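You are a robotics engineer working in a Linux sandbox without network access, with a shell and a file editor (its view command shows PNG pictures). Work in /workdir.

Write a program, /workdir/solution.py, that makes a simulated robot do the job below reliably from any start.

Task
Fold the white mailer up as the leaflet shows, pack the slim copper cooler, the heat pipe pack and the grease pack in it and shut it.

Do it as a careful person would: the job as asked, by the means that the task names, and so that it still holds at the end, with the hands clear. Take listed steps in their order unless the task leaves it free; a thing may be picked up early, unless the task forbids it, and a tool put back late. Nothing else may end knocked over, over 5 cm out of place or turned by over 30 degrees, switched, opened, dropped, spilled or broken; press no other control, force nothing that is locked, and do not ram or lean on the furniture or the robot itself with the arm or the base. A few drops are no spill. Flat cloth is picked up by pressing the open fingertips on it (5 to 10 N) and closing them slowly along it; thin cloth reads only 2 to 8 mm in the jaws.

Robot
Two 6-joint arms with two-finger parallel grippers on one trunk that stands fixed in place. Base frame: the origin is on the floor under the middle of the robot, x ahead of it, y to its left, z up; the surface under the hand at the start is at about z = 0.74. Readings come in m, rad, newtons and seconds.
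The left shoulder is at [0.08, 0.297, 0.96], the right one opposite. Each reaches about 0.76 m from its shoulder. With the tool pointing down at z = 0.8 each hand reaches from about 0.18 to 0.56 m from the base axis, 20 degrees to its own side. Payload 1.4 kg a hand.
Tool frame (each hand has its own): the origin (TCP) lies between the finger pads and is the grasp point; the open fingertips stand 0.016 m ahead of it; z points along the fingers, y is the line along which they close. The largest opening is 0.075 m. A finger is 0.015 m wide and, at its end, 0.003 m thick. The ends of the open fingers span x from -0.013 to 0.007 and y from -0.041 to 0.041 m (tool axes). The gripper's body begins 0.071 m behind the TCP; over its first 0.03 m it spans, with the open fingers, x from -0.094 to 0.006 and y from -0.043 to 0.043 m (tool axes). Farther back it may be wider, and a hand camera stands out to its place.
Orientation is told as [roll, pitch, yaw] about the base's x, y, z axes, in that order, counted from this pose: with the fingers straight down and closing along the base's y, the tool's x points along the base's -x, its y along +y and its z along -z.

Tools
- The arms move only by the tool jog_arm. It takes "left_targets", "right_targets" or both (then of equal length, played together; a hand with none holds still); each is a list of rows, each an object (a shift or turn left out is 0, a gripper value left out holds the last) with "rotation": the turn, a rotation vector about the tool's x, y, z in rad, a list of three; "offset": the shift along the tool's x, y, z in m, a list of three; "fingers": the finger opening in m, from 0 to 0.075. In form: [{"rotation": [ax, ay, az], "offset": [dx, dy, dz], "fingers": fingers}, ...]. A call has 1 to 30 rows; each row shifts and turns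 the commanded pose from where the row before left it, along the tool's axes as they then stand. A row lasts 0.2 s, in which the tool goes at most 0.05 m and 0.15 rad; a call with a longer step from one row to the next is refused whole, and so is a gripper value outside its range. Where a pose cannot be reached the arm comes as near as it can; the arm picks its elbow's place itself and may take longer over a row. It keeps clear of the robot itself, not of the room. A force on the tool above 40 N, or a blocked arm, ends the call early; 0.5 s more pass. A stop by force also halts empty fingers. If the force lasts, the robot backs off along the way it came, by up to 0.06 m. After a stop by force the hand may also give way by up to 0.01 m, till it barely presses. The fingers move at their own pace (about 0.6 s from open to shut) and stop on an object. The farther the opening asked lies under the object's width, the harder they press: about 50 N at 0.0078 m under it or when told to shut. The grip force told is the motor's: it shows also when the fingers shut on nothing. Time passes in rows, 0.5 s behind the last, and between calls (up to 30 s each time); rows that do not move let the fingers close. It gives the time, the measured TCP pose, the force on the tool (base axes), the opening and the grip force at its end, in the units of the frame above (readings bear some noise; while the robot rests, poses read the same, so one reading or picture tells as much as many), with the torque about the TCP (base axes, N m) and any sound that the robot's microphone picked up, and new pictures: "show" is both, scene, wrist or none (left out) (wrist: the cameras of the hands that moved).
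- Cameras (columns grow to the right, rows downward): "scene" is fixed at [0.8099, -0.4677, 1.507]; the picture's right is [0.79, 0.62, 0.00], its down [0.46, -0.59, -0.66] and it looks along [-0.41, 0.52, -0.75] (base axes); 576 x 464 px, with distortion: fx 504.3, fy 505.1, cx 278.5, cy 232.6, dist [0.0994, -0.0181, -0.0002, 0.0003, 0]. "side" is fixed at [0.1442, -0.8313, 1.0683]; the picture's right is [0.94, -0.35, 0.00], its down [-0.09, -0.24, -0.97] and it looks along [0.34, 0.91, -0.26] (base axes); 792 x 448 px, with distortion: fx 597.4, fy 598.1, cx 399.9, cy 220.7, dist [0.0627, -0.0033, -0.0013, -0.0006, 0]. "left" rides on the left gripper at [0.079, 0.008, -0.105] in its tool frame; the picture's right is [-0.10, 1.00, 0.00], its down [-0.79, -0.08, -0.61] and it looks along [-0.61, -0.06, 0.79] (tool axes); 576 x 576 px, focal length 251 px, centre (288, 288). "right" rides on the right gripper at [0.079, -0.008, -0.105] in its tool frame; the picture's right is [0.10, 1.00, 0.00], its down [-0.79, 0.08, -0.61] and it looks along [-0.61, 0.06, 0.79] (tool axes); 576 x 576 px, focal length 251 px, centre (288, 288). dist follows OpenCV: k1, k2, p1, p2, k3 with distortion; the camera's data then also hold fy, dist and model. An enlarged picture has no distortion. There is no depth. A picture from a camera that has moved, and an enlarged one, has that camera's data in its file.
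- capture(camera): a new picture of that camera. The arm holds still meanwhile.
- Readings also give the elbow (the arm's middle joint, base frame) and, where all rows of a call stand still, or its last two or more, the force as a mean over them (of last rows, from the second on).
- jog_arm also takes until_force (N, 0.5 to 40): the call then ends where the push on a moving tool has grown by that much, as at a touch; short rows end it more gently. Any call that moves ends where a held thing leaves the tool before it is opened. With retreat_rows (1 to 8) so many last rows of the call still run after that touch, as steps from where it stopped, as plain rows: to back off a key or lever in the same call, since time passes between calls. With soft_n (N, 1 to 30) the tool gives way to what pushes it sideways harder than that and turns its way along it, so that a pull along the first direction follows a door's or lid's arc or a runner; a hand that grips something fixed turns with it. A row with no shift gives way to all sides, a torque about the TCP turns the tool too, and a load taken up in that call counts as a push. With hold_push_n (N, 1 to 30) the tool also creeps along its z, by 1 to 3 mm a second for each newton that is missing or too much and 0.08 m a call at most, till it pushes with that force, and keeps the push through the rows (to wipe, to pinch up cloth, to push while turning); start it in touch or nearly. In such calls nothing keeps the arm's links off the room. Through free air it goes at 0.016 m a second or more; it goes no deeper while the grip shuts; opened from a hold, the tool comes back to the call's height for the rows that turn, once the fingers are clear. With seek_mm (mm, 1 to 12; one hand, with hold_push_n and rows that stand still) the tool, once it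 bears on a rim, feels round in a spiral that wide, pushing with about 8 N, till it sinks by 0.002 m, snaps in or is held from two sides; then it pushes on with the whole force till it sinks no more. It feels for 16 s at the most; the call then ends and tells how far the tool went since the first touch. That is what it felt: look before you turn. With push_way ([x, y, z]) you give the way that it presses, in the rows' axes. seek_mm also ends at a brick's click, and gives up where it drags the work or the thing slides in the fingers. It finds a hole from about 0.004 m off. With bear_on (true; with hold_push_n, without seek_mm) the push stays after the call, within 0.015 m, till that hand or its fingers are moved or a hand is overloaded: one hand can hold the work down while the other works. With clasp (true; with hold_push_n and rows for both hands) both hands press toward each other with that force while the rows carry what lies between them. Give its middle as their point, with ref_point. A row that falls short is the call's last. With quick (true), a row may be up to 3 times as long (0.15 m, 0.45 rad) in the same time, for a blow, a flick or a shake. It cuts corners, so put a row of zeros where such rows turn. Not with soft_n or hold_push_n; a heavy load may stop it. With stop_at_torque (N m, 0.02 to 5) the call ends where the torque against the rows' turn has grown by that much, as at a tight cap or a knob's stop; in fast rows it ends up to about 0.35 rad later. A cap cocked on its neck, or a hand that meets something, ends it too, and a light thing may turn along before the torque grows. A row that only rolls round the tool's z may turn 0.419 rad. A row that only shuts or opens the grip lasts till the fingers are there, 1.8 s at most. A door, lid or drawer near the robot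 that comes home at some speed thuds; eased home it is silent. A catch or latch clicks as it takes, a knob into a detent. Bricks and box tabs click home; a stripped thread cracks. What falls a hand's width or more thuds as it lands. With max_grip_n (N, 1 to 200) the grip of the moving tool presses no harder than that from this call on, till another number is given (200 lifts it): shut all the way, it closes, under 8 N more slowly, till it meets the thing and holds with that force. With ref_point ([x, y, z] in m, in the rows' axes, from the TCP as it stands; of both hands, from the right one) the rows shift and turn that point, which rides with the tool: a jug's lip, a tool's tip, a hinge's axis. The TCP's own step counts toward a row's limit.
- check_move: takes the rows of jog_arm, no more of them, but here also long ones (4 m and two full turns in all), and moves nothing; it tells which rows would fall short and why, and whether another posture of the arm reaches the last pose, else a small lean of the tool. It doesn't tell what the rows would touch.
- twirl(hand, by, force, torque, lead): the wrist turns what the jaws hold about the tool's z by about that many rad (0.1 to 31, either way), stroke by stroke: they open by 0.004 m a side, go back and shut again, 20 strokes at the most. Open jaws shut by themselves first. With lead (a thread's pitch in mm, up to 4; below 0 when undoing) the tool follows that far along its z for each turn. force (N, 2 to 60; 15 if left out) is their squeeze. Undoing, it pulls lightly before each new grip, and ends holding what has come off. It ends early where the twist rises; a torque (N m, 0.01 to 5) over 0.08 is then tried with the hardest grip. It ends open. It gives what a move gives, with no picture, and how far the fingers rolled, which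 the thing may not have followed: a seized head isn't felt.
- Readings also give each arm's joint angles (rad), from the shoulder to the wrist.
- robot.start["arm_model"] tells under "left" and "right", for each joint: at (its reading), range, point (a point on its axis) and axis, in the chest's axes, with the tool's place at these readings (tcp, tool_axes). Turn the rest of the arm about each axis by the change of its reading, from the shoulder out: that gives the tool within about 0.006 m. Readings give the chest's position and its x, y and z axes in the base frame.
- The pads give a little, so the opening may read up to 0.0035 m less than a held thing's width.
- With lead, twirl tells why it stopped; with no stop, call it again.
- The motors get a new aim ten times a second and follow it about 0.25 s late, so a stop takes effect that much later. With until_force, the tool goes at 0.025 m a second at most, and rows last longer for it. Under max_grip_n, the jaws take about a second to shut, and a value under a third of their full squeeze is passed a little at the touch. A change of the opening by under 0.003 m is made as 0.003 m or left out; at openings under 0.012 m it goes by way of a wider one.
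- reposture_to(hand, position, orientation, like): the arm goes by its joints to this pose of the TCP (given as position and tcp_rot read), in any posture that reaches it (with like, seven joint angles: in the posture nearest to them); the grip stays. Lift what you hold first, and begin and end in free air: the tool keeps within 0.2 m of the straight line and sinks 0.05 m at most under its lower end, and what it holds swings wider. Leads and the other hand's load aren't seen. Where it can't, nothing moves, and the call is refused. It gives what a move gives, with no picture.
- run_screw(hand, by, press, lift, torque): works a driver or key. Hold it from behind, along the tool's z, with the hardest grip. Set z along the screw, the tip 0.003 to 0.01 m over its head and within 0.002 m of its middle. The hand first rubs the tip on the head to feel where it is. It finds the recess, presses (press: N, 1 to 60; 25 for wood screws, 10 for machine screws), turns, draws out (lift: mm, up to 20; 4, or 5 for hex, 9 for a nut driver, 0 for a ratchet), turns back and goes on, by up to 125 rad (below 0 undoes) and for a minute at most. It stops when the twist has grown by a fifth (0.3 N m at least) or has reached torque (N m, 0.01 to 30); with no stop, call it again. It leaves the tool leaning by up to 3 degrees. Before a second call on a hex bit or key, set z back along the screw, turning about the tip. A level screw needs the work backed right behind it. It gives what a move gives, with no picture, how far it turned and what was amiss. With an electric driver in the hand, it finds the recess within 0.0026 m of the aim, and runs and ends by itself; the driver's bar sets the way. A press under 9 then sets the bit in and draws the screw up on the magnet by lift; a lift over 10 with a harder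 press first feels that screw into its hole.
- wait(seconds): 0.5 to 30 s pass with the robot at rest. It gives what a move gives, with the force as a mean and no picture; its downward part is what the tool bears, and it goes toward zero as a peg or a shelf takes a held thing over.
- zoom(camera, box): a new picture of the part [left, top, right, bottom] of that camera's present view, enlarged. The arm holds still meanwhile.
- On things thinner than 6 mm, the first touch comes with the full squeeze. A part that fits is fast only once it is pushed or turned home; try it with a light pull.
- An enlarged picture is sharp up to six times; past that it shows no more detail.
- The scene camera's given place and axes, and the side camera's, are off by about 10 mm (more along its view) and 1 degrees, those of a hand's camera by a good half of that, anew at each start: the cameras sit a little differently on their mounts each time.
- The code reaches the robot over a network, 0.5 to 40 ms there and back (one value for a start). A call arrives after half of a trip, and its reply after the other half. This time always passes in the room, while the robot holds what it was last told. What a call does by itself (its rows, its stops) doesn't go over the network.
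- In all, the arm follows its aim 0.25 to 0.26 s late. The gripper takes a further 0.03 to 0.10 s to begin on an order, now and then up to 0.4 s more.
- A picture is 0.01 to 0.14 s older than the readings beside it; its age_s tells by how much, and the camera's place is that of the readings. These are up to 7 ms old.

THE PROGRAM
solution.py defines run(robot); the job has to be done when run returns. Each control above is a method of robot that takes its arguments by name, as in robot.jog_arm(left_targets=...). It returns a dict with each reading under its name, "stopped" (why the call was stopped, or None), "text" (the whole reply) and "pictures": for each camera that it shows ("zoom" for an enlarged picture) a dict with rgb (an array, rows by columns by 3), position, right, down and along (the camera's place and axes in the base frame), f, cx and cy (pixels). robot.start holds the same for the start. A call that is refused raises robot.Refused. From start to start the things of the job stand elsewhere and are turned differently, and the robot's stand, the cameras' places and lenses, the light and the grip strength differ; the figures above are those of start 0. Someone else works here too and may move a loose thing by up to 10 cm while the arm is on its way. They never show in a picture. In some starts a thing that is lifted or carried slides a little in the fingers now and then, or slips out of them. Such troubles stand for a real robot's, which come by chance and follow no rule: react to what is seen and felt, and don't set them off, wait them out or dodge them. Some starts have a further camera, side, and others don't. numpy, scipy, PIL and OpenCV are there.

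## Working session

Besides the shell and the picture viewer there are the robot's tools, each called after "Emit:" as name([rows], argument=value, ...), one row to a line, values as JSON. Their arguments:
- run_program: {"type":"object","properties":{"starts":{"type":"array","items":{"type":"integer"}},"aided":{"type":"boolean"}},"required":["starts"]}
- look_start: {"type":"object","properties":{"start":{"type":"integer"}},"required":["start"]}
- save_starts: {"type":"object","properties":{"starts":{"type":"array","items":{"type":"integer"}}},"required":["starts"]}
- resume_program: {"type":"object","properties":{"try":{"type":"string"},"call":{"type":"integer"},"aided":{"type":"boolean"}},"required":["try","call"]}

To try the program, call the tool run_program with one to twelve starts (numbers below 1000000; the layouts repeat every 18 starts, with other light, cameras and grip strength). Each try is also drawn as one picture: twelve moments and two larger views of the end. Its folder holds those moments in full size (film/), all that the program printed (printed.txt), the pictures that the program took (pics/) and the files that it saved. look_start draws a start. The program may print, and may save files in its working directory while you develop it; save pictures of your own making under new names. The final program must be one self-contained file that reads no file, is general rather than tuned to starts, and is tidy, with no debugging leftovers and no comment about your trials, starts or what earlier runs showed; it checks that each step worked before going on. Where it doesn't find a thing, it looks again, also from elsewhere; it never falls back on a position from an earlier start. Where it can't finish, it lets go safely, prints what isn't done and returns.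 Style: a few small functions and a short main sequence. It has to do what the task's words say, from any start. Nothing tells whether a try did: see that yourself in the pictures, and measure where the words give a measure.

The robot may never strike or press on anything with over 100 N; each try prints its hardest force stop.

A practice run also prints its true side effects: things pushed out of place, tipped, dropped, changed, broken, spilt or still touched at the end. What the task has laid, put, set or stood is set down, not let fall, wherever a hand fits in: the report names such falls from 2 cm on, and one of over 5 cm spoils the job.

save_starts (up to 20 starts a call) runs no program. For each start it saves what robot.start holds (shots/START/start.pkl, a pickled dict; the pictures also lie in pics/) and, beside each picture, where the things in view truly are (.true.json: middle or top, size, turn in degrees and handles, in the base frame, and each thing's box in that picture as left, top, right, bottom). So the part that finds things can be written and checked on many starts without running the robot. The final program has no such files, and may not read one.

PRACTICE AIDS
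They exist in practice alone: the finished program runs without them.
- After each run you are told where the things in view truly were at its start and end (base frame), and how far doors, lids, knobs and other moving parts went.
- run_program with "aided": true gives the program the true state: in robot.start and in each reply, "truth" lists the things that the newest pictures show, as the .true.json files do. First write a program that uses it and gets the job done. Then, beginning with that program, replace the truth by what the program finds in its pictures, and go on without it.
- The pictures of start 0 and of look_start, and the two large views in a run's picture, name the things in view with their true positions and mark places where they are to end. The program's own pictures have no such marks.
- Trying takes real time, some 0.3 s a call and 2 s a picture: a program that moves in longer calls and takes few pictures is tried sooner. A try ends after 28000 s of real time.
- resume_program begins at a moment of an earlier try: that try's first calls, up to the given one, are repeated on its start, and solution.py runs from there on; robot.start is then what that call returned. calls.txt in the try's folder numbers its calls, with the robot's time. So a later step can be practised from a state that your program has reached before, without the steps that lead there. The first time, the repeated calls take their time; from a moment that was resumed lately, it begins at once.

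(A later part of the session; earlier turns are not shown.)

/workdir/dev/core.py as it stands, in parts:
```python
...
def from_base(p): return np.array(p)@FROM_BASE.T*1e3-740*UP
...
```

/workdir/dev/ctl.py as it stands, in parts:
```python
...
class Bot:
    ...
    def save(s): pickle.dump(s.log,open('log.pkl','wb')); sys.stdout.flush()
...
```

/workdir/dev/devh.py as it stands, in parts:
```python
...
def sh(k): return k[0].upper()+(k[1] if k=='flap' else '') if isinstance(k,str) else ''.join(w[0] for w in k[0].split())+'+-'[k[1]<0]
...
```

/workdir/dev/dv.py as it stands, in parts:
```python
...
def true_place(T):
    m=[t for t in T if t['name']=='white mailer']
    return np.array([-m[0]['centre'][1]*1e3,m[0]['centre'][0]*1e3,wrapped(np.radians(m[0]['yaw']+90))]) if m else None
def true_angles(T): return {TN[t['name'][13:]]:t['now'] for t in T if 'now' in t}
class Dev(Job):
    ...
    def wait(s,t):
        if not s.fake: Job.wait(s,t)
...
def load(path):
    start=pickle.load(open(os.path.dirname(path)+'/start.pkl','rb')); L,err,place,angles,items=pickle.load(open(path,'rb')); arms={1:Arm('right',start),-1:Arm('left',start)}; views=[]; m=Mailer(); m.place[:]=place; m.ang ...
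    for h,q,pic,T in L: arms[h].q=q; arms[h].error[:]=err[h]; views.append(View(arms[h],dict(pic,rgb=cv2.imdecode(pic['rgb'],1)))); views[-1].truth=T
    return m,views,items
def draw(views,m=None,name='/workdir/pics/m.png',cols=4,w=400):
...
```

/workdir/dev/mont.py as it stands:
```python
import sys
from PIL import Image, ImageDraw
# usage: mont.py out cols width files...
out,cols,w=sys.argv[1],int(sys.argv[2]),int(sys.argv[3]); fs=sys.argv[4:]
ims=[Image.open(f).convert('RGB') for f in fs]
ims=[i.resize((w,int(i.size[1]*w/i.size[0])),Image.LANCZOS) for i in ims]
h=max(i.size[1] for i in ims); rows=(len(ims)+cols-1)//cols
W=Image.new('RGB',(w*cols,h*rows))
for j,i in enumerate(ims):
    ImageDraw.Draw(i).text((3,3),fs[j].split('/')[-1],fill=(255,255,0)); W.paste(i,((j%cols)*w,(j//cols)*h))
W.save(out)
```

```bash
cd /workdir; cat dev/steps.py dev/main.py dev/dv.py; cat dev/sol.sh dev/o.sh dev/sm.sh dev/show.sh dev/st.sh dev/fk.py
```

```text
from job import *
def outer(R,out,grip):
    return np.sign(R[:,1]@out)*grip/2
def holder(h,x,y,lean=30,tilt=15,press=12):
    return Pose(np.array([x,y,2.]),hand(h*X,-Y,lean,tilt),0,0,-press*UP)
def aside(h): return Pose(np.array([h*270,-20,130.]),hand(h*X,-Y,10,0),0)

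def prise(b,h,name,hinge,out,camera,length,tilt=0,also={},top=34,hold=0):
    for attempt in range(4):
        if prise1(b,h,name,hinge,out,camera,length,tilt,also,top,hold): return
        b.spy()
def prise1(b,h,name,hinge,out,camera,length,tilt,also,top,hold):
    grip=length-3; shut=length-28; k=outer(hand(out,camera,0,tilt),out,grip); axis=b.frame()[0]@np.cross(UP,out)
    at=lambda lean,z,grip=grip:Pose(hinge+out*(length+4)+z*UP+camera*(z<0)*tilt/5,hand(out,camera,lean,tilt),grip,k)
    b.swing({h:[at(5,60)],**also}); b.move({h:[at(5,8)]},settle=2)
    b.move({h:[at(5,-18)]},8); free=b.arm[h].moment@axis
    lean=5; on_table=b.fake or posed(hinge+out*(length+2),b.mailer.place)[1]>b.table.edge
    for lean in np.arange(2.8,-3,-0.6) if on_table else []:
        b.move({h:[at(lean,-18)]},6)
        if (b.arm[h].moment@axis-free)/grip*1e3>7 or b.fake: break
    b.move({h:[at(lean,-18,shut)]},max_grip_n=10)
    w=length-7 if b.fake else b.arm[h].width; k=-np.sign(k)*w/2
    pivot=hinge+7*out if b.fake else b.tip(h,k); pivot[2]=-17; pivot+=camera*tilt/5
    roll=[Pose(pivot,hand(out,camera,-a,tilt),shut,k) for a in range(0,top-3,2)]
    b.move({h:roll},6); hold and b.wait(hold); b.spy(); held=b.fake or b.arm[h].width>shut+3
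    z=(b.tip(h,k)[2] if held and not b.fake else 6)+1; loose=raised(roll[-1],z)
    b.move({h:[loose,loose,loose._replace(grip=length),raised(loose,z+3)._replace(grip=length)]},24)
    b.move({h:[raised(loose,40)._replace(grip=length,axes=hand(out,camera,-20,tilt)),raised(loose,105)._replace(grip=length,axes=hand(out,camera,0,tilt))]},30,max_grip_n=200)
    print('  prise',name,'lean',round(lean,1),'w',round(w,1),held,on_table); b.mailer[name]=12; return held

def press_down(b,h,hold,start,height=60):
    """Brings the pusher to its start and the other hand onto the base."""
    b.swing({h:[raised(start,height)],-h:[raised(hold,height)]})
    b.move({h:[raised(start,start.point[2]+8)],-h:[raised(hold,8)]},settle=1)
    b.move({h:[start],-h:[raised(hold,0),hold]},8)
    return hold._replace(point=b.tip(-h))
def overfold(b,h,name,at,stops,hold,view,height=60,away=None):
    """at(angle): the pusher's pose behind the panel at that angle."""
    hold=press_down(b,h,hold,at(stops[0]),height)
    stages=[{h:[at(a) for a in np.linspace(u,v,2+int((v-u)/12))[1:]],-h:[hold]} for u,v in zip(stops,stops[1:])]
    extra=b.track(stages,10)
    b.mailer[name]=stops[-1]; b.spy(); b.wait(4)
    back=[at(a) for a in np.linspace(stops[-1]-10,95,5)]+[away or at(62)]; back=[p._replace(force=(p.force+extra[h])*max(0,1-i/4)*0.7) for i,p in enumerate(back)]
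    b.move({h:back},14)
    b.mailer[name]=90; b.move({h:[raised(back[-1],110)],-h:[raised(hold,2),raised(hold,height)]})
    b.spy()

def front_wall(b):
    H=np.array([70,-56.5,0])
    prise(b,1,'front',H,-Y,X,67.5,also={-1:[aside(-1)]},top=38,hold=4); inspect(b)
    front_over(b)
def front_over(b):
    H=np.array([55,-56.5,0])
    def at(a):
        lean=np.interp(a,[13,45],[15,28]); R=hand(-Y,X,lean,np.interp(a,[13,100],[18,28]))
        u,z=(69.5,4.5) if a<5 else (67.5*cos(a)-15*sin(lean)-np.interp(a,[13,35],[4,7]),max(4.5,1.5+67.5*sin(a)-15*cos(lean))) if a<66 else (52*cos(a+3),1.5+52*sin(a+3))
        return Pose(H-u*Y+z*UP,R,75,outer(R,-Y,75),(Y*sin(a)+UP*cos(a))*np.interp(a,[15,40],[0,3.5]))
    overfold(b,1,'front',at,[0,15,24,36,50,68,90,110,128,140,150,154],holder(-1,-22,22,22,3,16),H)

def front_ear(b,h):
    H=np.array([h*90,-56.5,0]); R=lambda a:hand(h*X,-Y,np.interp(a,[-45,30],[44,52]),np.interp(a,[-45,0,150],[-18,-8,4]))
    def at(a):
        x,y=[np.interp(a,[-60,-45,-10,30,60,90,120,150],v) for v in([146,122,127,125,109,90,70,52],[-104,-101,-72,-44,-28,-22,-20,-28])]
        return Pose(np.array([h*x,y,15]),R(a),force=(Y*cos(a)-h*X*sin(a))*np.interp(a,[-30,0],[0,1.2]))
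    overfold(b,h,('front ear',h),at,[-60,-45,60,120,148,150],holder(-h,-h*35,0,12,3),H,110,at(90)._replace(point=np.array([h*118,-22,15])))

def back_ear(b,h):
    H=np.array([h*90,76,0])
    prise(b,h,('back ear',h),H,h*X,-Y,52.7,tilt=15,also={-h:[aside(-h)]}); inspect(b)
    R=hand(h*X,-Y,40,10); at=lambda a:Pose(H+h*X*(68.7 if a<5 else 45.7 if a<15 else 40.7*cos(a))+UP*(3.5 if a<15 else 1.5+40.7*sin(a)),R,force=(UP*cos(a)-h*X*sin(a))*np.interp(a,[10,30],[0,1.5]))
    overfold(b,h,('back ear',h),at,[0,10,90,152,154],holder(-h,-h*25,35,15,15),H)

def side_lift(b,h):
    H=np.array([h*168.2,0,0])
    prise(b,h,('inner',h),H,h*X,-Y,66.3,also={-h:[aside(-h)]}); b.spy()

def on_back_ear(h,a,slant,grip=0,press=0):
    """A pinch on a back ear with the back wall at angle a; slant is the tool's angle to the wall's normal."""
    u,n=np.interp(slant,[-20,50],[36,32]),np.interp(slant,[-20,50],[30,28])
    return Pose(np.array([h*90,56.5+u*cos(a)-n*sin(a),1.5+u*sin(a)+n*cos(a)]),hand(h*X,-Y,0,a-slant),grip,0,-press*UP)
def drawn_back(pose,by):
    return pose._replace(point=pose.point-by*pose.axes[:,2],force=np.zeros(3))
def back_wall(b):
    held=None; V=np.array([0,80,50])
    for h,a0,a1,slant in((-1,0,28,-9),(1,28,60,20),(-1,60,86,44)):
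        start=on_back_ear(h,a0,slant,26); above=drawn_back(start,45)
        if not held: b.swing({h:[raised(above,130)],-h:[raised(drawn_back(on_back_ear(-h,28,20,26),45),130)]})
        b.move({h:[above]},settle=1); b.move({h:[start]},12,settle=1)
        b.move({h:[start._replace(grip=0)]*3}); b.spy()
        if held: b.move({-h:[held._replace(grip=26)]*3+[drawn_back(held,50)._replace(grip=26)],h:[on_back_ear(h,a0,slant,0,4)]})
        b.mailer['back']=a1
        b.move({h:[on_back_ear(h,a,slant,0,4) for a in np.linspace(a0,a1,5)]},10); held=on_back_ear(h,a1,slant); b.spy()
    b.keep=on_back_ear(h,a1,slant,0,8); b.move({h:[b.keep]}); b.spy()

def rolling(h,x,z,lean,grip,fx=0,fz=0):
    R=hand(h*X,-Y,lean,np.interp(z,[5,60],[12,24]) if x>150 else 24)
    return Pose(np.array([h*x,-8,z]),R,grip,-outer(R,h*X,grip),np.array([h*fx,0,fz]))
def side_roll(b,h):
    V=np.array([h*120,0,60]); A=b.mailer
    def up(a):
        r=np.interp(a,[0,20,60,100],[135,131,126,121])
        return rolling(h,93.3+r*cos(a),3.5+r*sin(a),np.interp(a,[0,40],[50,44]),round(np.interp(a,[55,95],[0,70])),-0.9*sin(a),0.9*cos(a))
    def over(a):
        r=np.interp(a,[40,90],[52,29]); lean=np.interp(a,[20,90,130],[44,40,28]); f=115/r; x=93.3-r*sin(a)-1.5*cos(a)
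        return rolling(h,x,69.5+r*cos(a)+1.5*sin(a),lean,round(np.interp(a,[40,80],[70,35]) if a<80 else max(28,(94.8-x)/cos(lean))),-f*cos(min(a,90)),-f*sin(a))
    def down(a):
        lean=np.interp(a,[48,60,70],[28,14,2]); r=np.interp(a,[48,66],[23,62]); x=86.4-r*cos(a)-1.5*sin(a)
        return rolling(h,x,68.7-r*sin(a)+1.5*cos(a),lean,round((94.8-x)/cos(lean)),0,-110/r*cos(a))
    start=rolling(h,250,3.5,50,0)
    b.swing({h:[raised(start,70)]}); b.move({h:[raised(start,10)]},settle=1); b.move({h:[start,rolling(h,228,3.5,50,0)]},8)
    A['outer',h]=90; b.move({h:[up(a) for a in np.linspace(0,98,16)[1:]]},14); b.spy()
    A['top',h]=90; b.move({h:[over(a) for a in np.linspace(8,130,13)[1:]]},10); b.spy()
    A['inner',h]=70; b.move({h:[down(a) for a in np.linspace(48,70,9)[1:]]},10); b.spy()
    seat(b,h)
def on_side(h,z,grip,press=0): return rolling(h,89.9,z,0,grip,0,-press)._replace(finger=0)
def seat(b,h):
    V=np.array([h*90,0,50]); b.mailer['inner',h]=90
    b.move({h:[on_side(h,10,0)]*3},6); b.spy()
    b.move({h:[on_side(h,10,0)]*3},6,max_grip_n=6)
    b.move({h:[on_side(h,6,0,12)]*2},6); b.spy()
    b.move({h:[on_side(h,10,0)]+[on_side(h,10,26)]*2+[drawn_back(on_side(h,10,26),85)]},max_grip_n=200)
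    p=Pose(np.array([h*87,-20,72]),hand(h*X,-Y,0,20),0)
    b.move({h:[raised(p,85)]*3},settle=1)
    b.move({h:[p,p._replace(force=-17*UP)]},6); b.move({h:[p,raised(p,90)]}); b.spy()
def take_side(b,h):
    b.move({h:[drawn_back(on_side(h,25,28),62)]},settle=1); b.move({h:[on_side(h,25,28)]},12)
    b.move({h:[on_side(h,25,0)]*3+[on_side(h,25,0,7)]})

LID=np.array([0,59,69.5])
def along(a): return UP*cos(a)-Y*sin(a)
def on_rim(h,x=90,lean=55): return Pose(np.array([h*x,-12,72.]),hand(h*X,-Y,lean,15),0,0,-16*UP)
def hold_rim(b,h,also={},p=None):
    p=p or on_rim(h); b.swing({h:[drawn_back(raised(p,90),70),raised(p,90)],**also},settle=1); b.move({h:[raised(p,72),p]},8)
def leave_rim(b,h,p=None):
    p=p or on_rim(h); b.move({h:[raised(p,72),raised(p,90),drawn_back(raised(p,90),70)]},25)
def on_wing(h,a,grip=0,lean=29,lid=4):
    out=h*X*cos(a)+along(lid+90)*sin(a)
    return Pose(LID+h*82*X+68*along(lid)+43*out,axes(along(lid)*cos(lean)+out*sin(lean),out),grip)
def wing(b,h,most=150):
    V=LID+60*UP; start=on_wing(h,0,36,lid=0)
    hold_rim(b,-h,{h:[drawn_back(start,110),drawn_back(start,45)]}); b.move({h:[drawn_back(start,45)]},settle=1); b.move({h:[start]},12)
    b.move({h:[start._replace(grip=0)]*3}); b.spy(); b.mailer['wing',h]=most; b.mailer['lid']=4
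    b.move({h:[on_wing(h,a) for a in np.linspace(0,most,16)]},14); b.spy(); b.wait(4)
    b.mailer['wing',h]=88; b.move({h:[on_wing(h,a) for a in np.linspace(most,90,7)]},20)
    free=on_wing(h,90,30); b.move({h:[free]*2+[drawn_back(free,50)]},25); b.spy()
    b.swing({h:[drawn_back(on_wing(h,20,30),110)]}); leave_rim(b,-h)
def on_flap(h,lid,flap,grip=0,lean=30,x=45,r=38):
    d=along(lid+flap)
    return Pose(LID+h*x*X+109.5*along(lid)+r*d,axes(d*cos(lean)+h*X*sin(lean),h*X-d),grip)
def flap_path(h,stops,**k):
    return [on_flap(h,*p,**k) for u,v in zip(stops,stops[1:]) for p in np.linspace(u,v,2+int(abs(np.subtract(u,v)).max()/12))[1:]]
def crease_flap(b,h=1,lid=-80,flap=105):
    V=LID+60*UP; start=on_flap(h,0,0,44)
    b.swing({h:[drawn_back(start,45)._replace(point=start.point+[h*110,-35,25]),drawn_back(start,45)]},settle=1); b.move({h:[start]},12)
    b.move({h:[start._replace(grip=0)]*3}); b.spy(); b.mailer['lid'],b.mailer['flap']=lid,flap
    b.move({h:flap_path(h,[(0,0),(0,25),(lid,flap)])},14); b.spy(); b.wait(4)
    end=lid*.6+4,flap*.6-4; b.mailer['lid'],b.mailer['flap']=end
    b.move({h:flap_path(h,[(lid,flap),end])},20)
    free=on_flap(h,*end,44); b.move({h:[free]*2+[drawn_back(free,45),drawn_back(free,45)._replace(point=free.point+[h*120,-60,40])]},25); b.spy()
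def hook(h,lid,flap,gap=0,push=0,slack=0):
    """One fingertip on the flap's outside; from 25 degrees on, the other on the lid's."""
    n=along(lid+flap+90); R=hand(-Y,h*X,26,25); p=LID-h*20*X+109.5*along(lid)+35*along(lid+flap)-(1.5+gap)*n
    m=along(max(lid,26)-90); span=(LID+109.5*along(lid)+1.5*m-p)@m/(along(-64)@m)
    grip=min(75,round(np.interp(lid,[-42,0,26],[10,span+12,span])+slack))
    return Pose(p,R,grip,outer(R,-Y,grip),push*along(lid+180+np.interp(flap,[58,90],[-32,0]))+np.interp(lid,[25,38,52],[0,1.5,3.5])*(gap==0)*along(lid+90))
def on_lid(h,a,grip,tilt,press=0,s=80,gap=0):
    R=hand(-Y,h*X,tilt,25)
    return Pose(LID-h*20*X+s*along(a)-(3+gap)*along(a+90),R,grip,-outer(R,-Y,grip),press*along(a+90))
TUCK=[(-20,72,3,1),(5,88,0,2),(24,100,0,2.5),(36,108,0,3.5),(46,112,0,3.5),(58,112,0,3),(70,108,0,2)]
def shut(b,h=1):
    lid,flap=b.mailer['lid'],b.mailer['flap']; start=hook(h,lid,flap,24,0,20*(lid>0)); up=drawn_back(start,45); rim=on_rim(-h,91.5,40)
    hold_rim(b,-h,{h:[up._replace(point=up.point+[h*120,-30,20]),up]},rim); b.move({h:[start]},12,settle=1); b.spy()
    stops=[(lid,flap,10,0)]+[s for s in TUCK if s[0]>min(lid+4,40)]
    stages=[{h:[hook(h,*s)]} for u,v in zip(stops,stops[1:]) for s in np.linspace(u,v,4)[1:]]
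    w=stages[-1][h][-1].grip; stages+=[{h:[on_lid(h,a,grip,tilt,4)]} for a,grip,tilt in((72,w+12,22),(75,70,14),(82,70,8))]
    b.track(stages,10,.8,after=lambda e:b.spy(),loose=X)
    b.mailer['lid'],b.mailer['flap']=90,90
    b.move({h:[on_lid(h,92,70,8,9)]},6); b.spy(); b.wait(8)
    b.move({h:[on_lid(h,90,70,8,gap=g) for g in(0,30,150)]},15); b.spy(); leave_rim(b,-h,rim)
from steps import *
def arrange(b):
    goal=b.table.working_place(); print('goal',goal); clear_way(b,goal); b.mark('parked'); drag_blank(b,goal)
def resurvey(b):
    survey(b); b.in_mailer_frame()
def right_side(b):
    b.move({1:[raised(drawn_back(on_back_ear(1,60,20,26),50),110)]}); inspect(b,[1]); side_roll(b,1)
def left_side(b):
    take_side(b,1); held=on_back_ear(-1,86,44,26); b.move({-1:[held]*3+[drawn_back(held,70)]}); inspect(b,[-1]); side_roll(b,-1)
    b.move({1:[on_side(1,25,0)]+[on_side(1,25,26)]*2+[drawn_back(on_side(1,25,26),85)]}); inspect(b)
def flap(b):
    hold_rim(b,1); crease_flap(b,-1); leave_rim(b,1); inspect(b)
def then(f,*a): return lambda b:(f(b,*a),inspect(b))
STAGES=[('survey',survey),('drag',arrange),('cal',resurvey),('be1',then(back_ear,1)),('be2',then(back_ear,-1)),('sl1',then(side_lift,1)),('sl2',then(side_lift,-1)),('fw',then(front_wall)),('fe1',then(front_ear,1)),('fe2',then(front_ear,-1)),
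 ('bw',back_wall),('r1',right_side),('r2',left_side),('w1',then(wing,1)),('w2',then(wing,-1)),('cf',flap)]+[(f'p{k}',lambda b,k=k:pack(b,ITEMS[k],k)) for k in range(3)]+[('pk',inspect),('shut',shut),('end',inspect)]
import sys,pickle,os,glob,io,traceback
from steps import *
import devh
from devh import TN,sh,Counter
from PIL import Image
def true_place(T):
    m=[t for t in T if t['name']=='white mailer']
    return np.array([-m[0]['centre'][1]*1e3,m[0]['centre'][0]*1e3,wrapped(np.radians(m[0]['yaw']+90))]) if m else None
def true_angles(T): return {TN[t['name'][13:]]:t['now'] for t in T if 'now' in t}
class Dev(Job):
    fake=False; k=0; verbose=False; shown={}; spying=False; truth=[]; time=0; offset=None
    cloud=devh.Dev.cloud
    angle=property(lambda s:s.mailer)
    def move(s,poses,*a,**k): Job.move(s,poses,*a,**k); s.report(poses)
    def swing(s,poses,*a,**k): Job.swing(s,poses,*a,**k); s.report(poses)
    report=devh.Dev.report
    def clear(s,h):
        return devh.Dev.clear(s,h)
    def take(s,r):
        if r.get('heard'): print('   SOUND',r['heard'])
        return Job.take(s,r)
    def play(s,paths,settle,**o):
        if not s.fake: return Job.play(s,paths,settle,**o)
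        for h,p in paths.items():
            a=s.arm[h]; a.q=a.goal=a.aim=p[-1][0]; a.grip=a.width=p[-1][2]
    def wait(s,t):
        if not s.fake: Job.wait(s,t)
    def look(s,hands=HANDS):
        s.wait(.5); out=[]
        for h in hands:
            r=s.robot.capture(camera=s.arm[h].name); v=View(s.arm[h],r['pictures'][s.arm[h].name]); v.log=(h,v.q,r['pictures'][s.arm[h].name],r.get('truth',[])); out.append(v)
        return out
    def note(s,label,views):
        s.k+=1; T=[t for v in views for t in v.log[3]]; A=true_angles(T); p=true_place(T)
        L=[(h,q,dict(pic,rgb=cv2.imencode('.png',pic['rgb'])[1]),T) for h,q,pic,T in(v.log for v in views)]
        pickle.dump((L,{h:a.error.copy() for h,a in s.arm.items()},s.mailer.place.copy(),s.mailer.angles.copy(),dict(s.items.items() and {k.name:v for k,v in s.items.items()})),open(f'n{s.k:02d}_{label}.pkl','wb'))
        if p is not None and label!='pick': print(f'  >> n{s.k:02d} t={s.reply["clock"]:.0f} place-true',(s.mailer.place-p)*[1,1,57.3],' '.join(f'{sh(k)}={v:.0f}/{s.mailer[k]:.0f}' for k,v in sorted(A.items(),key=lambda kv:sh(kv[0])) if abs(v-s.shown.get(k,0))>1.5)); s.shown={**s.shown,**A}
        sys.stdout.flush()
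    def spy(s,pt=np.array([0,10,85]),half=140):
        if s.fake or not s.spying: return
        cam=s.spying if s.spying in s.start['pictures'] else 'scene'; s.k+=1; M,o=s.mailer.frame(); c=s.start['pictures'][cam]; H,W=c['rgb'].shape[:2]
        P=((o+M@pt+740*UP)/1e3)@FROM_BASE; u,v=devh.project(c,P); k=c['f']*half/1e3/((P-c['position'])@c['along'])
        r=s.robot.zoom(camera=cam,box=[int(max(0,u-k)),int(max(0,v-k)),int(min(W,u+k)),int(min(H,v+k))]); Image.fromarray(r['pictures']['zoom']['rgb']).save(f'e{s.k:02d}.png')
        T=r.get('truth',[]); A=true_angles(T); p=true_place(T)
        print(f'  >> e{s.k:02d}',' '.join(f'{sh(k)}={v:.0f}' for k,v in sorted(A.items(),key=lambda kv:sh(kv[0])) if abs(v-s.shown.get(k,0))>0.9),'|',p*[1,1,57.3] if p is not None else ''); s.shown={**s.shown,**{k:v for k,v in A.items() if abs(v-s.shown.get(k,0))>0.9}}; sys.stdout.flush()
    def peek(s,h,box=(168,168,408,408)):
        s.k+=1; Image.fromarray(s.robot.zoom(camera=s.arm[h].name,box=list(box))['pictures']['zoom']['rgb']).save(f'e{s.k:02d}.png')
    def mark(s,name):
        if s.fake: return
        r=s.robot; s.calls=r.n; s.robot=None; s.reply=dict(s.reply,pictures=None); s.where=os.path.basename(os.getcwd()); items=s.items; s.items={k.name:v for k,v in items.items()}; s.stage=name
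        pickle.dump(s,open(f'mark_{name}.pkl','wb')); s.robot=r; s.items=items; print('----- MARK',name,'call',r.n,'t',round(s.reply['clock'])); sys.stdout.flush()
def begin(robot,mark=None):
    sys.stdout=open('out.txt','w')
    if mark:
        run,name=mark.split(':'); b=pickle.load(open(glob.glob(f"/workdir/runs/{run}/mark_{name}.pkl" if "start" in run else f"/workdir/runs/{run}*/mark_{name}.pkl")[0],'rb')); b.robot=Counter(robot,b.calls); b.k=0
        b.items={it:b.items[it.name] for it in ITEMS if it.name in b.items}; pickle.dump(b.start,open('start.pkl','wb')); return b
    b=Dev(Counter(robot,0),robot.start); b.start={k:v for k,v in robot.start.items()}; b.stage=None; pickle.dump(b.start,open('start.pkl','wb')); return b
def fake(y=364,x=0,a=0):
    st=pickle.load(open('/workdir/shots/4/start.pkl','rb')); b=Dev(None,st); b.fake=b.verbose=True; b.mailer.place[:]=x,y,np.radians(a); b.in_mailer_frame(); return b
def go(b,stages,last=None):
    names=[n for n,_ in stages]
    try:
        for n,f in stages[names.index(b.stage)+1 if b.stage else 0:]:
            f(b); b.mark(n)
            if n==last: break
    except Exception as e: print("FAILED",repr(e)[:300],[f"{f.name}:{f.lineno}" for f in traceback.extract_tb(e.__traceback__)][1:])
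    sys.stdout.flush()
def load(path):
    start=pickle.load(open(os.path.dirname(path)+'/start.pkl','rb')); L,err,place,angles,items=pickle.load(open(path,'rb')); arms={1:Arm('right',start),-1:Arm('left',start)}; views=[]; m=Mailer(); m.place[:]=place; m.angles[:]=angles
    for h,q,pic,T in L: arms[h].q=q; arms[h].error[:]=err[h]; views.append(View(arms[h],dict(pic,rgb=cv2.imdecode(pic['rgb'],1)))); views[-1].truth=T
    return m,views,items
def draw(views,m=None,name='/workdir/pics/m.png',cols=4,w=400):
    T=[]
    for v in views:
        im=np.clip(v.rgb*.85,0,255).astype('u1').copy()
        if hasattr(v,'model'): m=v.model
        if m:
            R,t=[a[EDGE_PANEL] for a in m.panels()]
            for p in v.pixels(np.einsum('nij,nj->ni',R,EDGE_POINT+1.5*UP)+t):
                if abs(p).max()<2000: cv2.circle(im,tuple(np.round(p).astype(int).tolist()),1,(255,0,0),-1)
            v.outline(m,4)
            for p in v.debug[1]: cv2.circle(im,tuple(np.round(p).astype(int).tolist()),2,(0,0,255),-1)
        T.append(cv2.resize(im,(w,w),interpolation=cv2.INTER_AREA))
    T+=[T[0]*0]*(-len(T)%cols); Image.fromarray(np.vstack([np.hstack(T[i:i+cols]) for i in range(0,len(T),cols)])).save(name)
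#!/bin/bash
# sol.sh mark last [code]
cat > /workdir/solution.py <<F
import sys; sys.path.insert(0,'/workdir/dev')
from dv import *
from main import *
def run(robot):
    b=begin(robot,'$1'); ${3:-pass}
    go(b,STAGES,'$2')
F
cd /workdir; python -c "import solution"; [ -n "$1" ] && grep "MARK ${1#*:} " runs/${1%:*}*/out.txt -H
#!/bin/bash
cd /workdir; d=$(ls -d runs/* | tail -1); echo $d; grep -E "${1:-.}" $d/out.txt | cut -c1-${2:-140}
#!/bin/bash
# summary of runs matching $1
for d in /workdir/runs/$1*; do echo "== $(basename $d)"; grep -v "^inspect\|MARK\|^   [a-z ]* [0-9]* \[" $d/out.txt | tr -s ' ' | sed 's/place-true//; s/\[ /[/g; s/ \]/]/g' | cut -c1-${3:-110} | grep -E "${2:-.}"; done
#!/bin/bash
# show.sh cols width
cd /workdir; d=$(ls -dt runs/* | head -1); cd $d; cut -c1-170 out.txt | tail -${3:-80}; python3 ../../dev/mont.py /workdir/pics/m.png ${1:-4} ${2:-400} $(ls e??.png | tail -${4:-30})
#!/bin/bash
/workdir/dev/o.sh . 200 | tr -s ' ' | sed 's/ F \[[^]]*\]//; s/ t [0-9]*$//' | awk '/^R/{printf "\n%s",$0;next}{printf " %s",$0}' | sed 's/| \[.*//' | cut -c1-130
import sys; sys.path.insert(0,'/workdir/dev')
from dv import *; from main import *
import steps,main
steps.inspect=main.inspect=lambda *a:None
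b=fake(*eval(sys.argv[1]+','))
exec(sys.argv[2])
```

Emit:
resume_program(try="080_start2", call=713, aided=true)

```text
start 2: the program ran to its end; ended at 716 s after 45 calls; force stops 0; side effects: none; picture: runs/081_start2/film.png
truly, at the start (base frame, m): white mailer middle [0.361, 0.12, 0.741], turned -117.0 degrees; slim copper cooler middle [0.249, 0.358, 0.748], turned -173.0 degrees; white mailer inside top [0.365, 0.118, 0.743], turned -117.0 degrees; heat pipe pack middle [0.463, -0.206, 0.748], turned -147.0 degrees; grease pack middle [0.441, 0.445, 0.748], turned -70.0 degrees; white mailer right wall top middle [0.287, -0.027, 0.741], turned to 0.0 degrees (shut 90.0, open 0.0); white mailer right inner wall middle [0.271, -0.06, 0.741], turned to 0.0 degrees (shut 90.0, open 0.0); white mailer left front ear middle [0.333, 0.263, 0.741], turned to -0.0 degrees (shut 90.0, open 0.0); white mailer right outer wall middle [0.304, 0.006, 0.741], turned to -0.0 degrees (shut 90.0, open 0.0); white mailer right front ear middle [0.23, 0.057, 0.741], turned to -0.0 degrees (shut 90.0, open 0.0); white mailer right back ear middle [0.389, -0.023, 0.741], turned to 0.0 degrees (shut 90.0, open 0.0); white mailer left outer wall middle [0.418, 0.234, 0.741], turned to -0.0 degrees (shut 90.0, open 0.0); white mailer left wall top middle [0.435, 0.267, 0.741], turned to 0.0 degrees (shut 90.0, open 0.0); white mailer front wall middle [0.28, 0.16, 0.741], turned to 0.0 degrees (shut 90.0, open 0.0); white mailer left inner wall middle [0.451, 0.3, 0.741], turned to 0.0 degrees (shut 90.0, open 0.0); white mailer right lid wing middle [0.473, -0.056, 0.741], turned to 0.0 degrees (shut 90.0, open 0.0)
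truly, at the end (base frame, m): white mailer middle [0.374, 0.001, 0.741], turned -89.0 degrees; slim copper cooler middle [0.249, 0.358, 0.748], turned -173.0 degrees; white mailer inside top [0.378, 0.001, 0.743], turned -89.0 degrees; heat pipe pack middle [0.445, -0.396, 0.748], turned 180.0 degrees; grease pack middle [0.441, 0.445, 0.748], turned -70.0 degrees; white mailer right lid wing middle [0.406, -0.082, 0.864], turned to 86.9 degrees (shut 90.0, open 0.0); white mailer left lid wing middle [0.427, 0.109, 0.864], turned to 0.0 degrees (shut 90.0, open 0.0); white mailer tuck flap middle [0.433, 0.002, 0.949], turned to -9.4 degrees (shut 90.0, open 0.0); white mailer right wall top middle [0.376, -0.089, 0.81], turned to 81.2 degrees (shut 90.0, open 0.0); white mailer left wall top middle [0.372, 0.091, 0.81], turned to 86.6 degrees (shut 90.0, open 0.0); white mailer lid middle [0.429, 0.002, 0.864], turned to 1.1 degrees (shut 90.0, open 0.0); white mailer right front ear middle [0.345, -0.09, 0.774], turned to 89.5 degrees (shut 90.0, open 0.0); white mailer left front ear middle [0.34, 0.09, 0.774], turned to 89.5 degrees (shut 90.0, open 0.0); white mailer right outer wall middle [0.377, -0.093, 0.776], turned to 89.7 degrees (shut 90.0, open 0.0); white mailer right inner wall middle [0.376, -0.086, 0.777], turned to 98.1 degrees (shut 90.0, open 0.0); white mailer left outer wall middle [0.372, 0.094, 0.776], turned to 89.6 degrees (shut 90.0, open 0.0)
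truly, parts that move: white mailer right wall top turns from 90 (shut) to 0 (open) degrees: 0 at the start, -0.1 to 97.8 on the way, 81.2 at the end; white mailer right inner wall turns from 90 (shut) to 0 (open) degrees: 0 at the start, 0 to 111.6 on the way, 98.1 at the end; white mailer left front ear turns from 90 (shut) to 0 (open) degrees: -0 at the start, -64 to 149.7 on the way, 89.5 at the end; white mailer right outer wall turns from 90 (shut) to 0 (open) degrees: -0 at the start, -0 to 90.4 on the way, 89.7 at the end; white mailer right front ear turns from 90 (shut) to 0 (open) degrees: -0 at the start, -64 to 151.6 on the way, 89.5 at the end; white mailer right back ear turns from 90 (shut) to 0 (open) degrees: 0 at the start, 0 to 157.5 on the way, 89.5 at the end; white mailer left outer wall turns from 90 (shut) to 0 (open) degrees: -0 at the start, -0 to 90.4 on the way, 89.6 at the end; white mailer left wall top turns from 90 (shut) to 0 (open) degrees: 0 at the start, -0.2 to 99.4 on the way, 86.6 at the end
```

```bash
cd /workdir; dev/show.sh 5 320 60 10; echo; grep -A25 "MARK r2" runs/080_start2/out.txt | cut -c1-200
```

```text
L [-90. -12.  90.] e [ 0.  -4.4 -4.4] F [-1. -1. -4.] w 0.0/40 t 673
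R [147.  59. 177.] e [ 1.8  1.3 -2.9] F [ 1.  0. -2.] w 35.9/0 t 673
L [-90. -12.  72.] e [ 1.2 -6.4 -5.1] F [-2.  1. 20.] w 0.0/40 t 675
R [147.  59. 177.] e [ 0.9  1.2 -2.7] F [-0.  4. -2.] w 35.9/0 t 676
R [125.  59. 138.] e [ 0.6  0.9 -3.3] F [1. 1. 3.] w 35.9/0 t 678
R [125.  59. 138.] e [ 0.6 -0.8 -5. ] F [ 1. -0.  6.] w 2.2/52 t 680
  >> e01 F=89 | [ -1. 374.   1.]
R [ 45.  33. 136.] e [ 1.7  0.1 -3.8] F [ 9. -8. -0.] w 2.2/52 t 687
  >> e02 Fl=-22 L=3 w+=149 | [ -1. 374.   1.]
R [ 82.  11. 134.] e [ 1.5 -0.3 -3.1] F [-6.  3.  3.] w 2.2/52 t 695
R [ 82. -16. 176.] e [ 0.1  3.2 -5.3] F [ 1.  1. -5.] w 30.0/0 t 697
  >> e03 Fl=-9 L=1 w+=87 | [ -1. 374.   1.]
R [173.  15. 231.] e [ 1.1  2.6 -7.4] F [-1.  0. -5.] w 30.0/0 t 701
L [-145.  -30.  129.] e [ 0.1  0.6 -3.2] F [ 2.  0. -5.] w 0.0/41 t 703
R [110 420 275] e [-1.   2.5 -5.5] F [ 4. -8. -6.] w 74.7/0 t 707
L [-110  420  275] e [ 0.2  0.3 -3.7] F [-5. -8. -5.] w 75.1/0 t 707
R [230 350 170] e [ 0.7  0.8 -5.7] F [-1.  8.  2.] w 74.7/0 t 710
L [-230  350  170] e [-1.1 -1.1 -3.2] F [0. 7. 2.] w 75.1/0 t 710
R [135 320 230] e [ 0.   3.1 -5.8] F [ 6. -6. -4.] w 74.7/0 t 715
L [-135  320  230] e [-0.4 -0.2 -5.2] F [-5. -5. -4.] w 75.1/0 t 715
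inspect [-0.5  1.2 -0.2] [81.8 87.5 73.8 75.  87.4 73.6]
  >> n04 t=716 place-true [  2.4 -15.3  -0. ] 
----- MARK w1 call 758 t 716

----- MARK r2 call 713 t 668
inspect [ 8.1 -4.3  0.4] [ 0.  81.8  0.   0.   0.   0. ]
  >> n21 t=717 place-true [81.1 12.3 26.5] B=90/84 Fl=-9/4 w+=86/91
----- MARK w1 call 755 t 717
inspect [-6.  15.2 -6.1] [41.7  0.   0.   0.  63.2  0. ]
  >> n22 t=765 place-true [   0.1 -123.6  -93.6] Fl=-6/2 L=2/4
----- MARK w2 call 797 t 765
inspect [5.1 6.5 1.9] [39.1  0.   0.  94.4  0.   0. ]
  >> n23 t=811 place-true [  -3.8 -148.1  -91.7] F=91/90
----- MARK cf call 835 t 811
   STOPPED stopped in row 3 (left hand): the force on the tool passed its limit at 54 N (the readings are from after the stop); the commanded pose is now the measured one
 14, in move
    def move(s,poses,*a,**k): Job.move(s,poses,*a,**k); s.report(poses)
                              ~~~~~~~~^^^^^^^^^^^^^^^^
  File "/workdir/dev/core.py", line 167, in move
    return s.play({h:s.line(h,p,step) for h,p in poses.items()},settle,**options)
           ~~~~~~^^^^^^^^^^^^^^^^^^^^^^^^^^^^^^^^^^^^^^^^^^^^^^^^^^^^^^^^^^^^^^^^
  File "/workdir/dev/dv.py", line 23, in play
    if not s.fake: return Job.play(s,paths,settle,**o)
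                          ~~~~~~~~^^^^^^^^^^^^^^^^^^^^
  File "/workdir/dev/core.py", line 145, in play
    if 'left the tool' not in s.reply['stopped']: raise Trouble(s.reply['stopped'])
                                                  ^^^^^^^^^^^^^^^^^^^^^^^^^^^^^^^^^
core.Trouble: stopped in row 3 (left hand): the force on the tool passed its limit at 54 N (the readings are from after the stop); the commanded pose is now the measured one
```

View /workdir/pics/m.png

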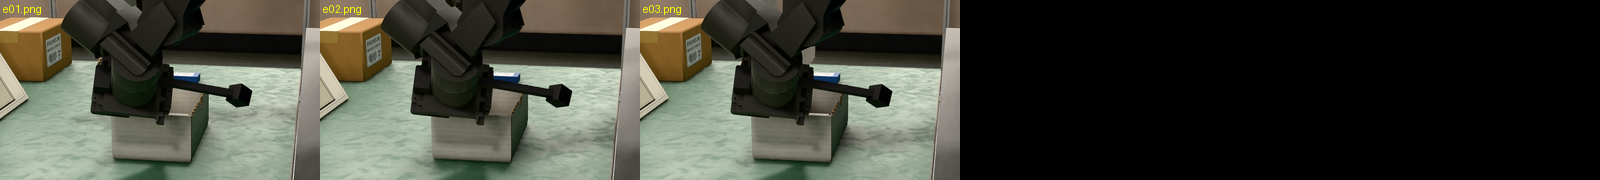

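```bash
cd /workdir; ls runs/080_start2 | head -80; sed -n 712,757p runs/080_start2/calls.txt | cut -c1-150; cat runs/080_start2/printed.txt | head
```

```text
calls.txt
film
film.png
mark_be1.pkl
mark_be2.pkl
mark_bw.pkl
mark_cal.pkl
mark_cf.pkl
mark_drag.pkl
mark_fe1.pkl
mark_fe2.pkl
mark_fw.pkl
mark_parked.pkl
mark_r1.pkl
mark_r2.pkl
mark_sl1.pkl
mark_sl2.pkl
mark_survey.pkl
mark_w1.pkl
mark_w2.pkl
n01_survey.pkl
n02_pick.pkl
n03_blank.pkl
n04_blank.pkl
n05_blank.pkl
n06_blank.pkl
n07_survey.pkl
n08_inspect.pkl
n09_inspect.pkl
n10_inspect.pkl
n11_inspect.pkl
n12_inspect.pkl
n13_inspect.pkl
n14_inspect.pkl
n15_inspect.pkl
n16_inspect.pkl
n17_inspect.pkl
n18_inspect.pkl
n19_inspect.pkl
n20_inspect.pkl
n21_inspect.pkl
n22_inspect.pkl
n23_inspect.pkl
out.txt
pics
printed.txt
solution.py
start.pkl
712 667.7 s capture
713 667.7 s capture
714 669.0 s check_move
715 673.5 s jog_arm
716 673.5 s check_move
717 674.2 s jog_arm
718 674.2 s check_move
719 676.1 s jog_arm
720 676.1 s check_move
721 677.0 s jog_arm
722 677.0 s check_move
723 677.7 s jog_arm
724 677.7 s check_move
725 679.2 s jog_arm
726 679.2 s check_move
727 680.8 s jog_arm
728 680.8 s check_move
729 687.3 s jog_arm
730 687.3 s check_move
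731 688.2 s jog_arm
732 692.8 s wait
733 692.8 s check_move
734 696.1 s jog_arm
735 696.1 s check_move
736 698.0 s jog_arm
737 698.0 s check_move
738 701.3 s jog_arm
739 701.3 s check_move
740 703.6 s jog_arm
741 703.7 s check_move
742 707.6 s jog_arm
743 708.6 s wait
744 708.6 s capture
745 708.6 s capture
746 708.7 s check_move
747 710.8 s jog_arm
748 711.8 s wait
749 711.8 s capture
750 711.9 s capture
751 711.9 s check_move
752 716.0 s jog_arm
753 717.0 s wait
754 717.1 s capture
755 717.1 s capture
756 718.2 s check_move
757 722.5 s jog_arm
```

```bash
cd /workdir; cat > /tmp/a.py <<'E'
import sys; sys.path.insert(0,'/workdir/dev')
from dv import *
m,views,items=load('/workdir/runs/080_start2/n21_inspect.pkl')
draw(views,m,cols=3,w=450)
for v in views: print(true_place(v.truth))
E
python /tmp/a.py; sed -n 712,760p runs/081_start2/calls.txt | cut -c1-150
```

```text
[-71.  341.   -0.4]
[-71.  341.   -0.4]
[-71.  341.   -0.4]
[-71.  341.   -0.4]
[-71.  341.   -0.4]
[-71.  341.   -0.4]
712 667.7 s capture
713 667.7 s capture
714 667.8 s check_move
715 672.3 s jog_arm
716 672.3 s check_move
717 673.0 s jog_arm
718 673.0 s check_move
719 674.9 s jog_arm
720 674.9 s check_move
721 675.8 s jog_arm
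722 675.8 s check_move
723 676.5 s jog_arm
724 676.5 s check_move
725 678.1 s jog_arm
726 678.1 s check_move
727 679.6 s jog_arm
728 679.6 s zoom
729 679.8 s check_move
730 686.3 s jog_arm
731 686.3 s check_move
732 687.2 s jog_arm
733 687.2 s zoom
734 691.9 s wait
735 692.0 s check_move
736 695.3 s jog_arm
737 695.3 s check_move
738 697.2 s jog_arm
739 697.2 s zoom
740 697.4 s check_move
741 700.7 s jog_arm
742 700.7 s check_move
743 703.0 s jog_arm
744 703.0 s check_move
745 706.8 s jog_arm
746 707.8 s wait
747 707.8 s capture
748 707.8 s capture
749 707.9 s check_move
750 710.0 s jog_arm
751 711.0 s wait
752 711.0 s capture
753 711.1 s capture
754 711.2 s check_move
755 715.1 s jog_arm
756 716.1 s wait
757 716.1 s capture
758 716.1 s capture
```

View /workdir/pics/m.png

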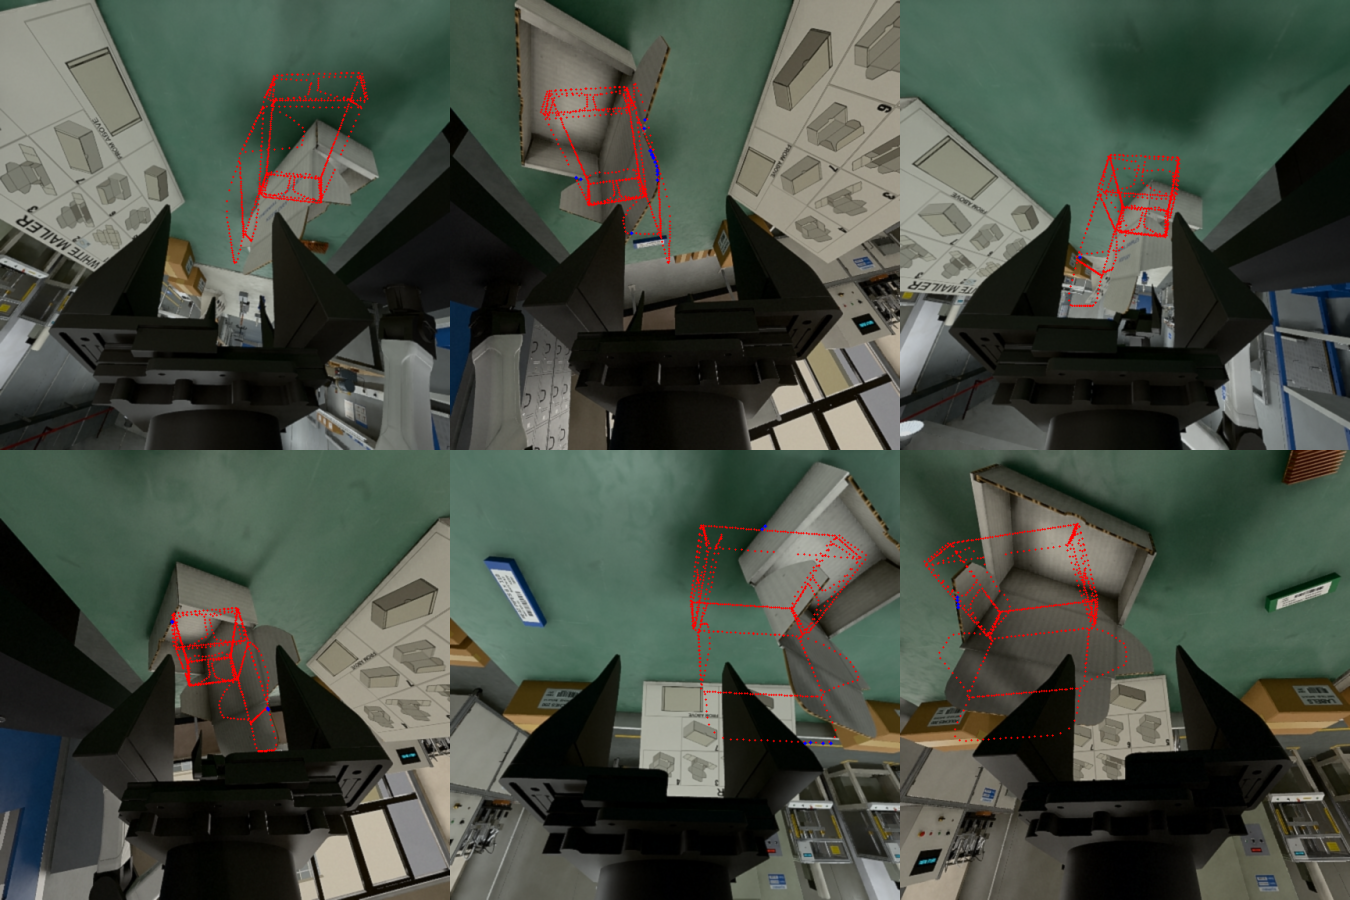

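View /workdir/runs/080_start2/film.png

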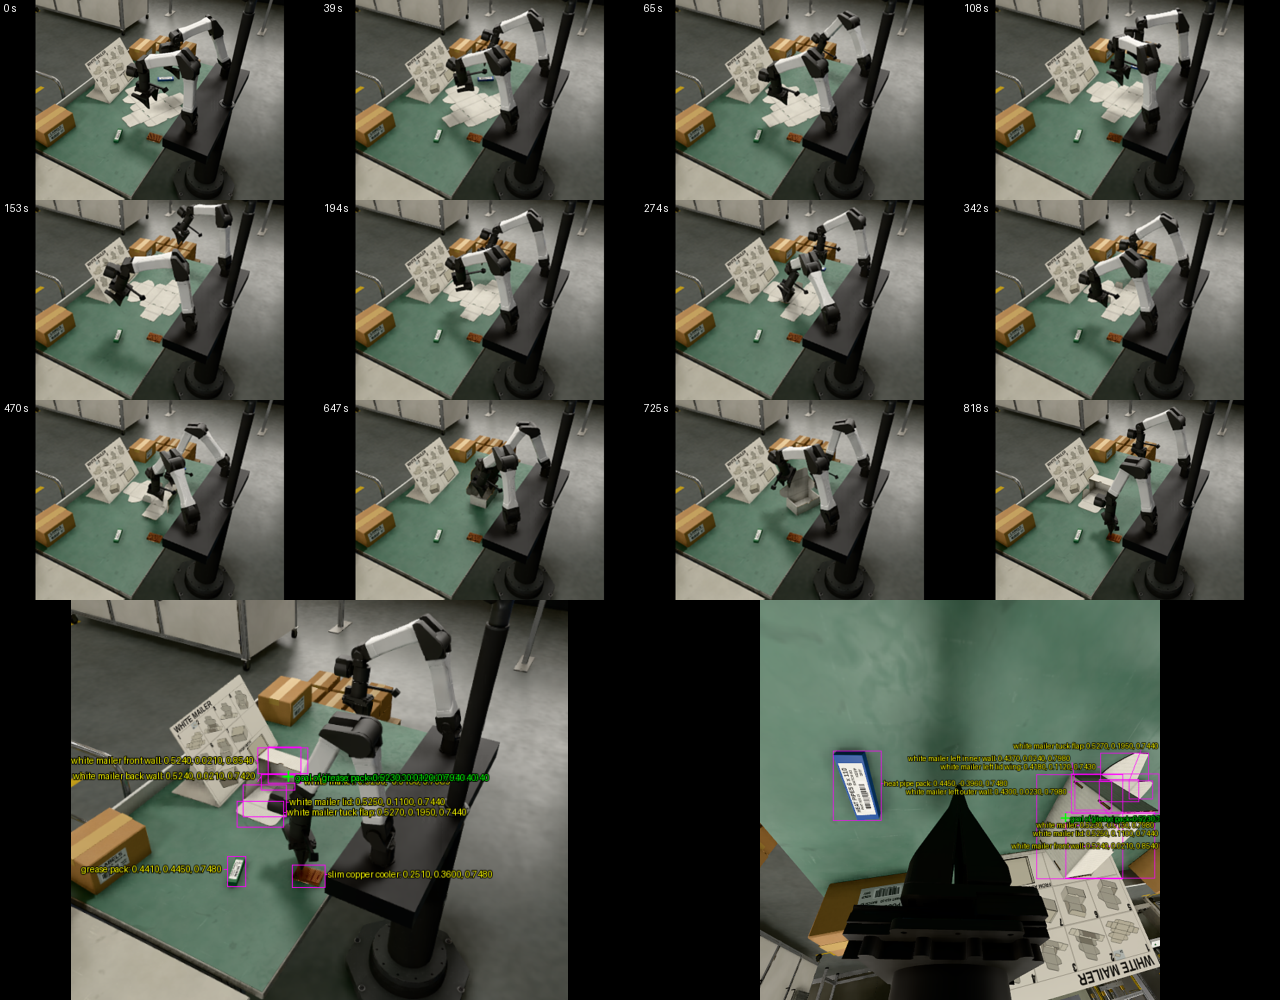

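```bash
cd /workdir; cat > solution.py <<'E'
import sys; sys.path.insert(0,'/workdir/dev')
from dv import *
def run(robot):
    sys.stdout=open('out.txt','w')
    for k in range(2):
        r=robot.capture(camera='scene'); print(r['clock'],true_place(r['truth'])*[1,1,57.3],{sh(k):v for k,v in true_angles(r['truth']).items()})
        Image.fromarray(r['pictures']['scene']['rgb']).save(f'e0{k}.png')
        robot.wait(seconds=3)
    print(from_base(robot.start['left_position']),from_base(robot.start['right_position'])); sys.stdout.flush()
E
```

```text
(no output)
```

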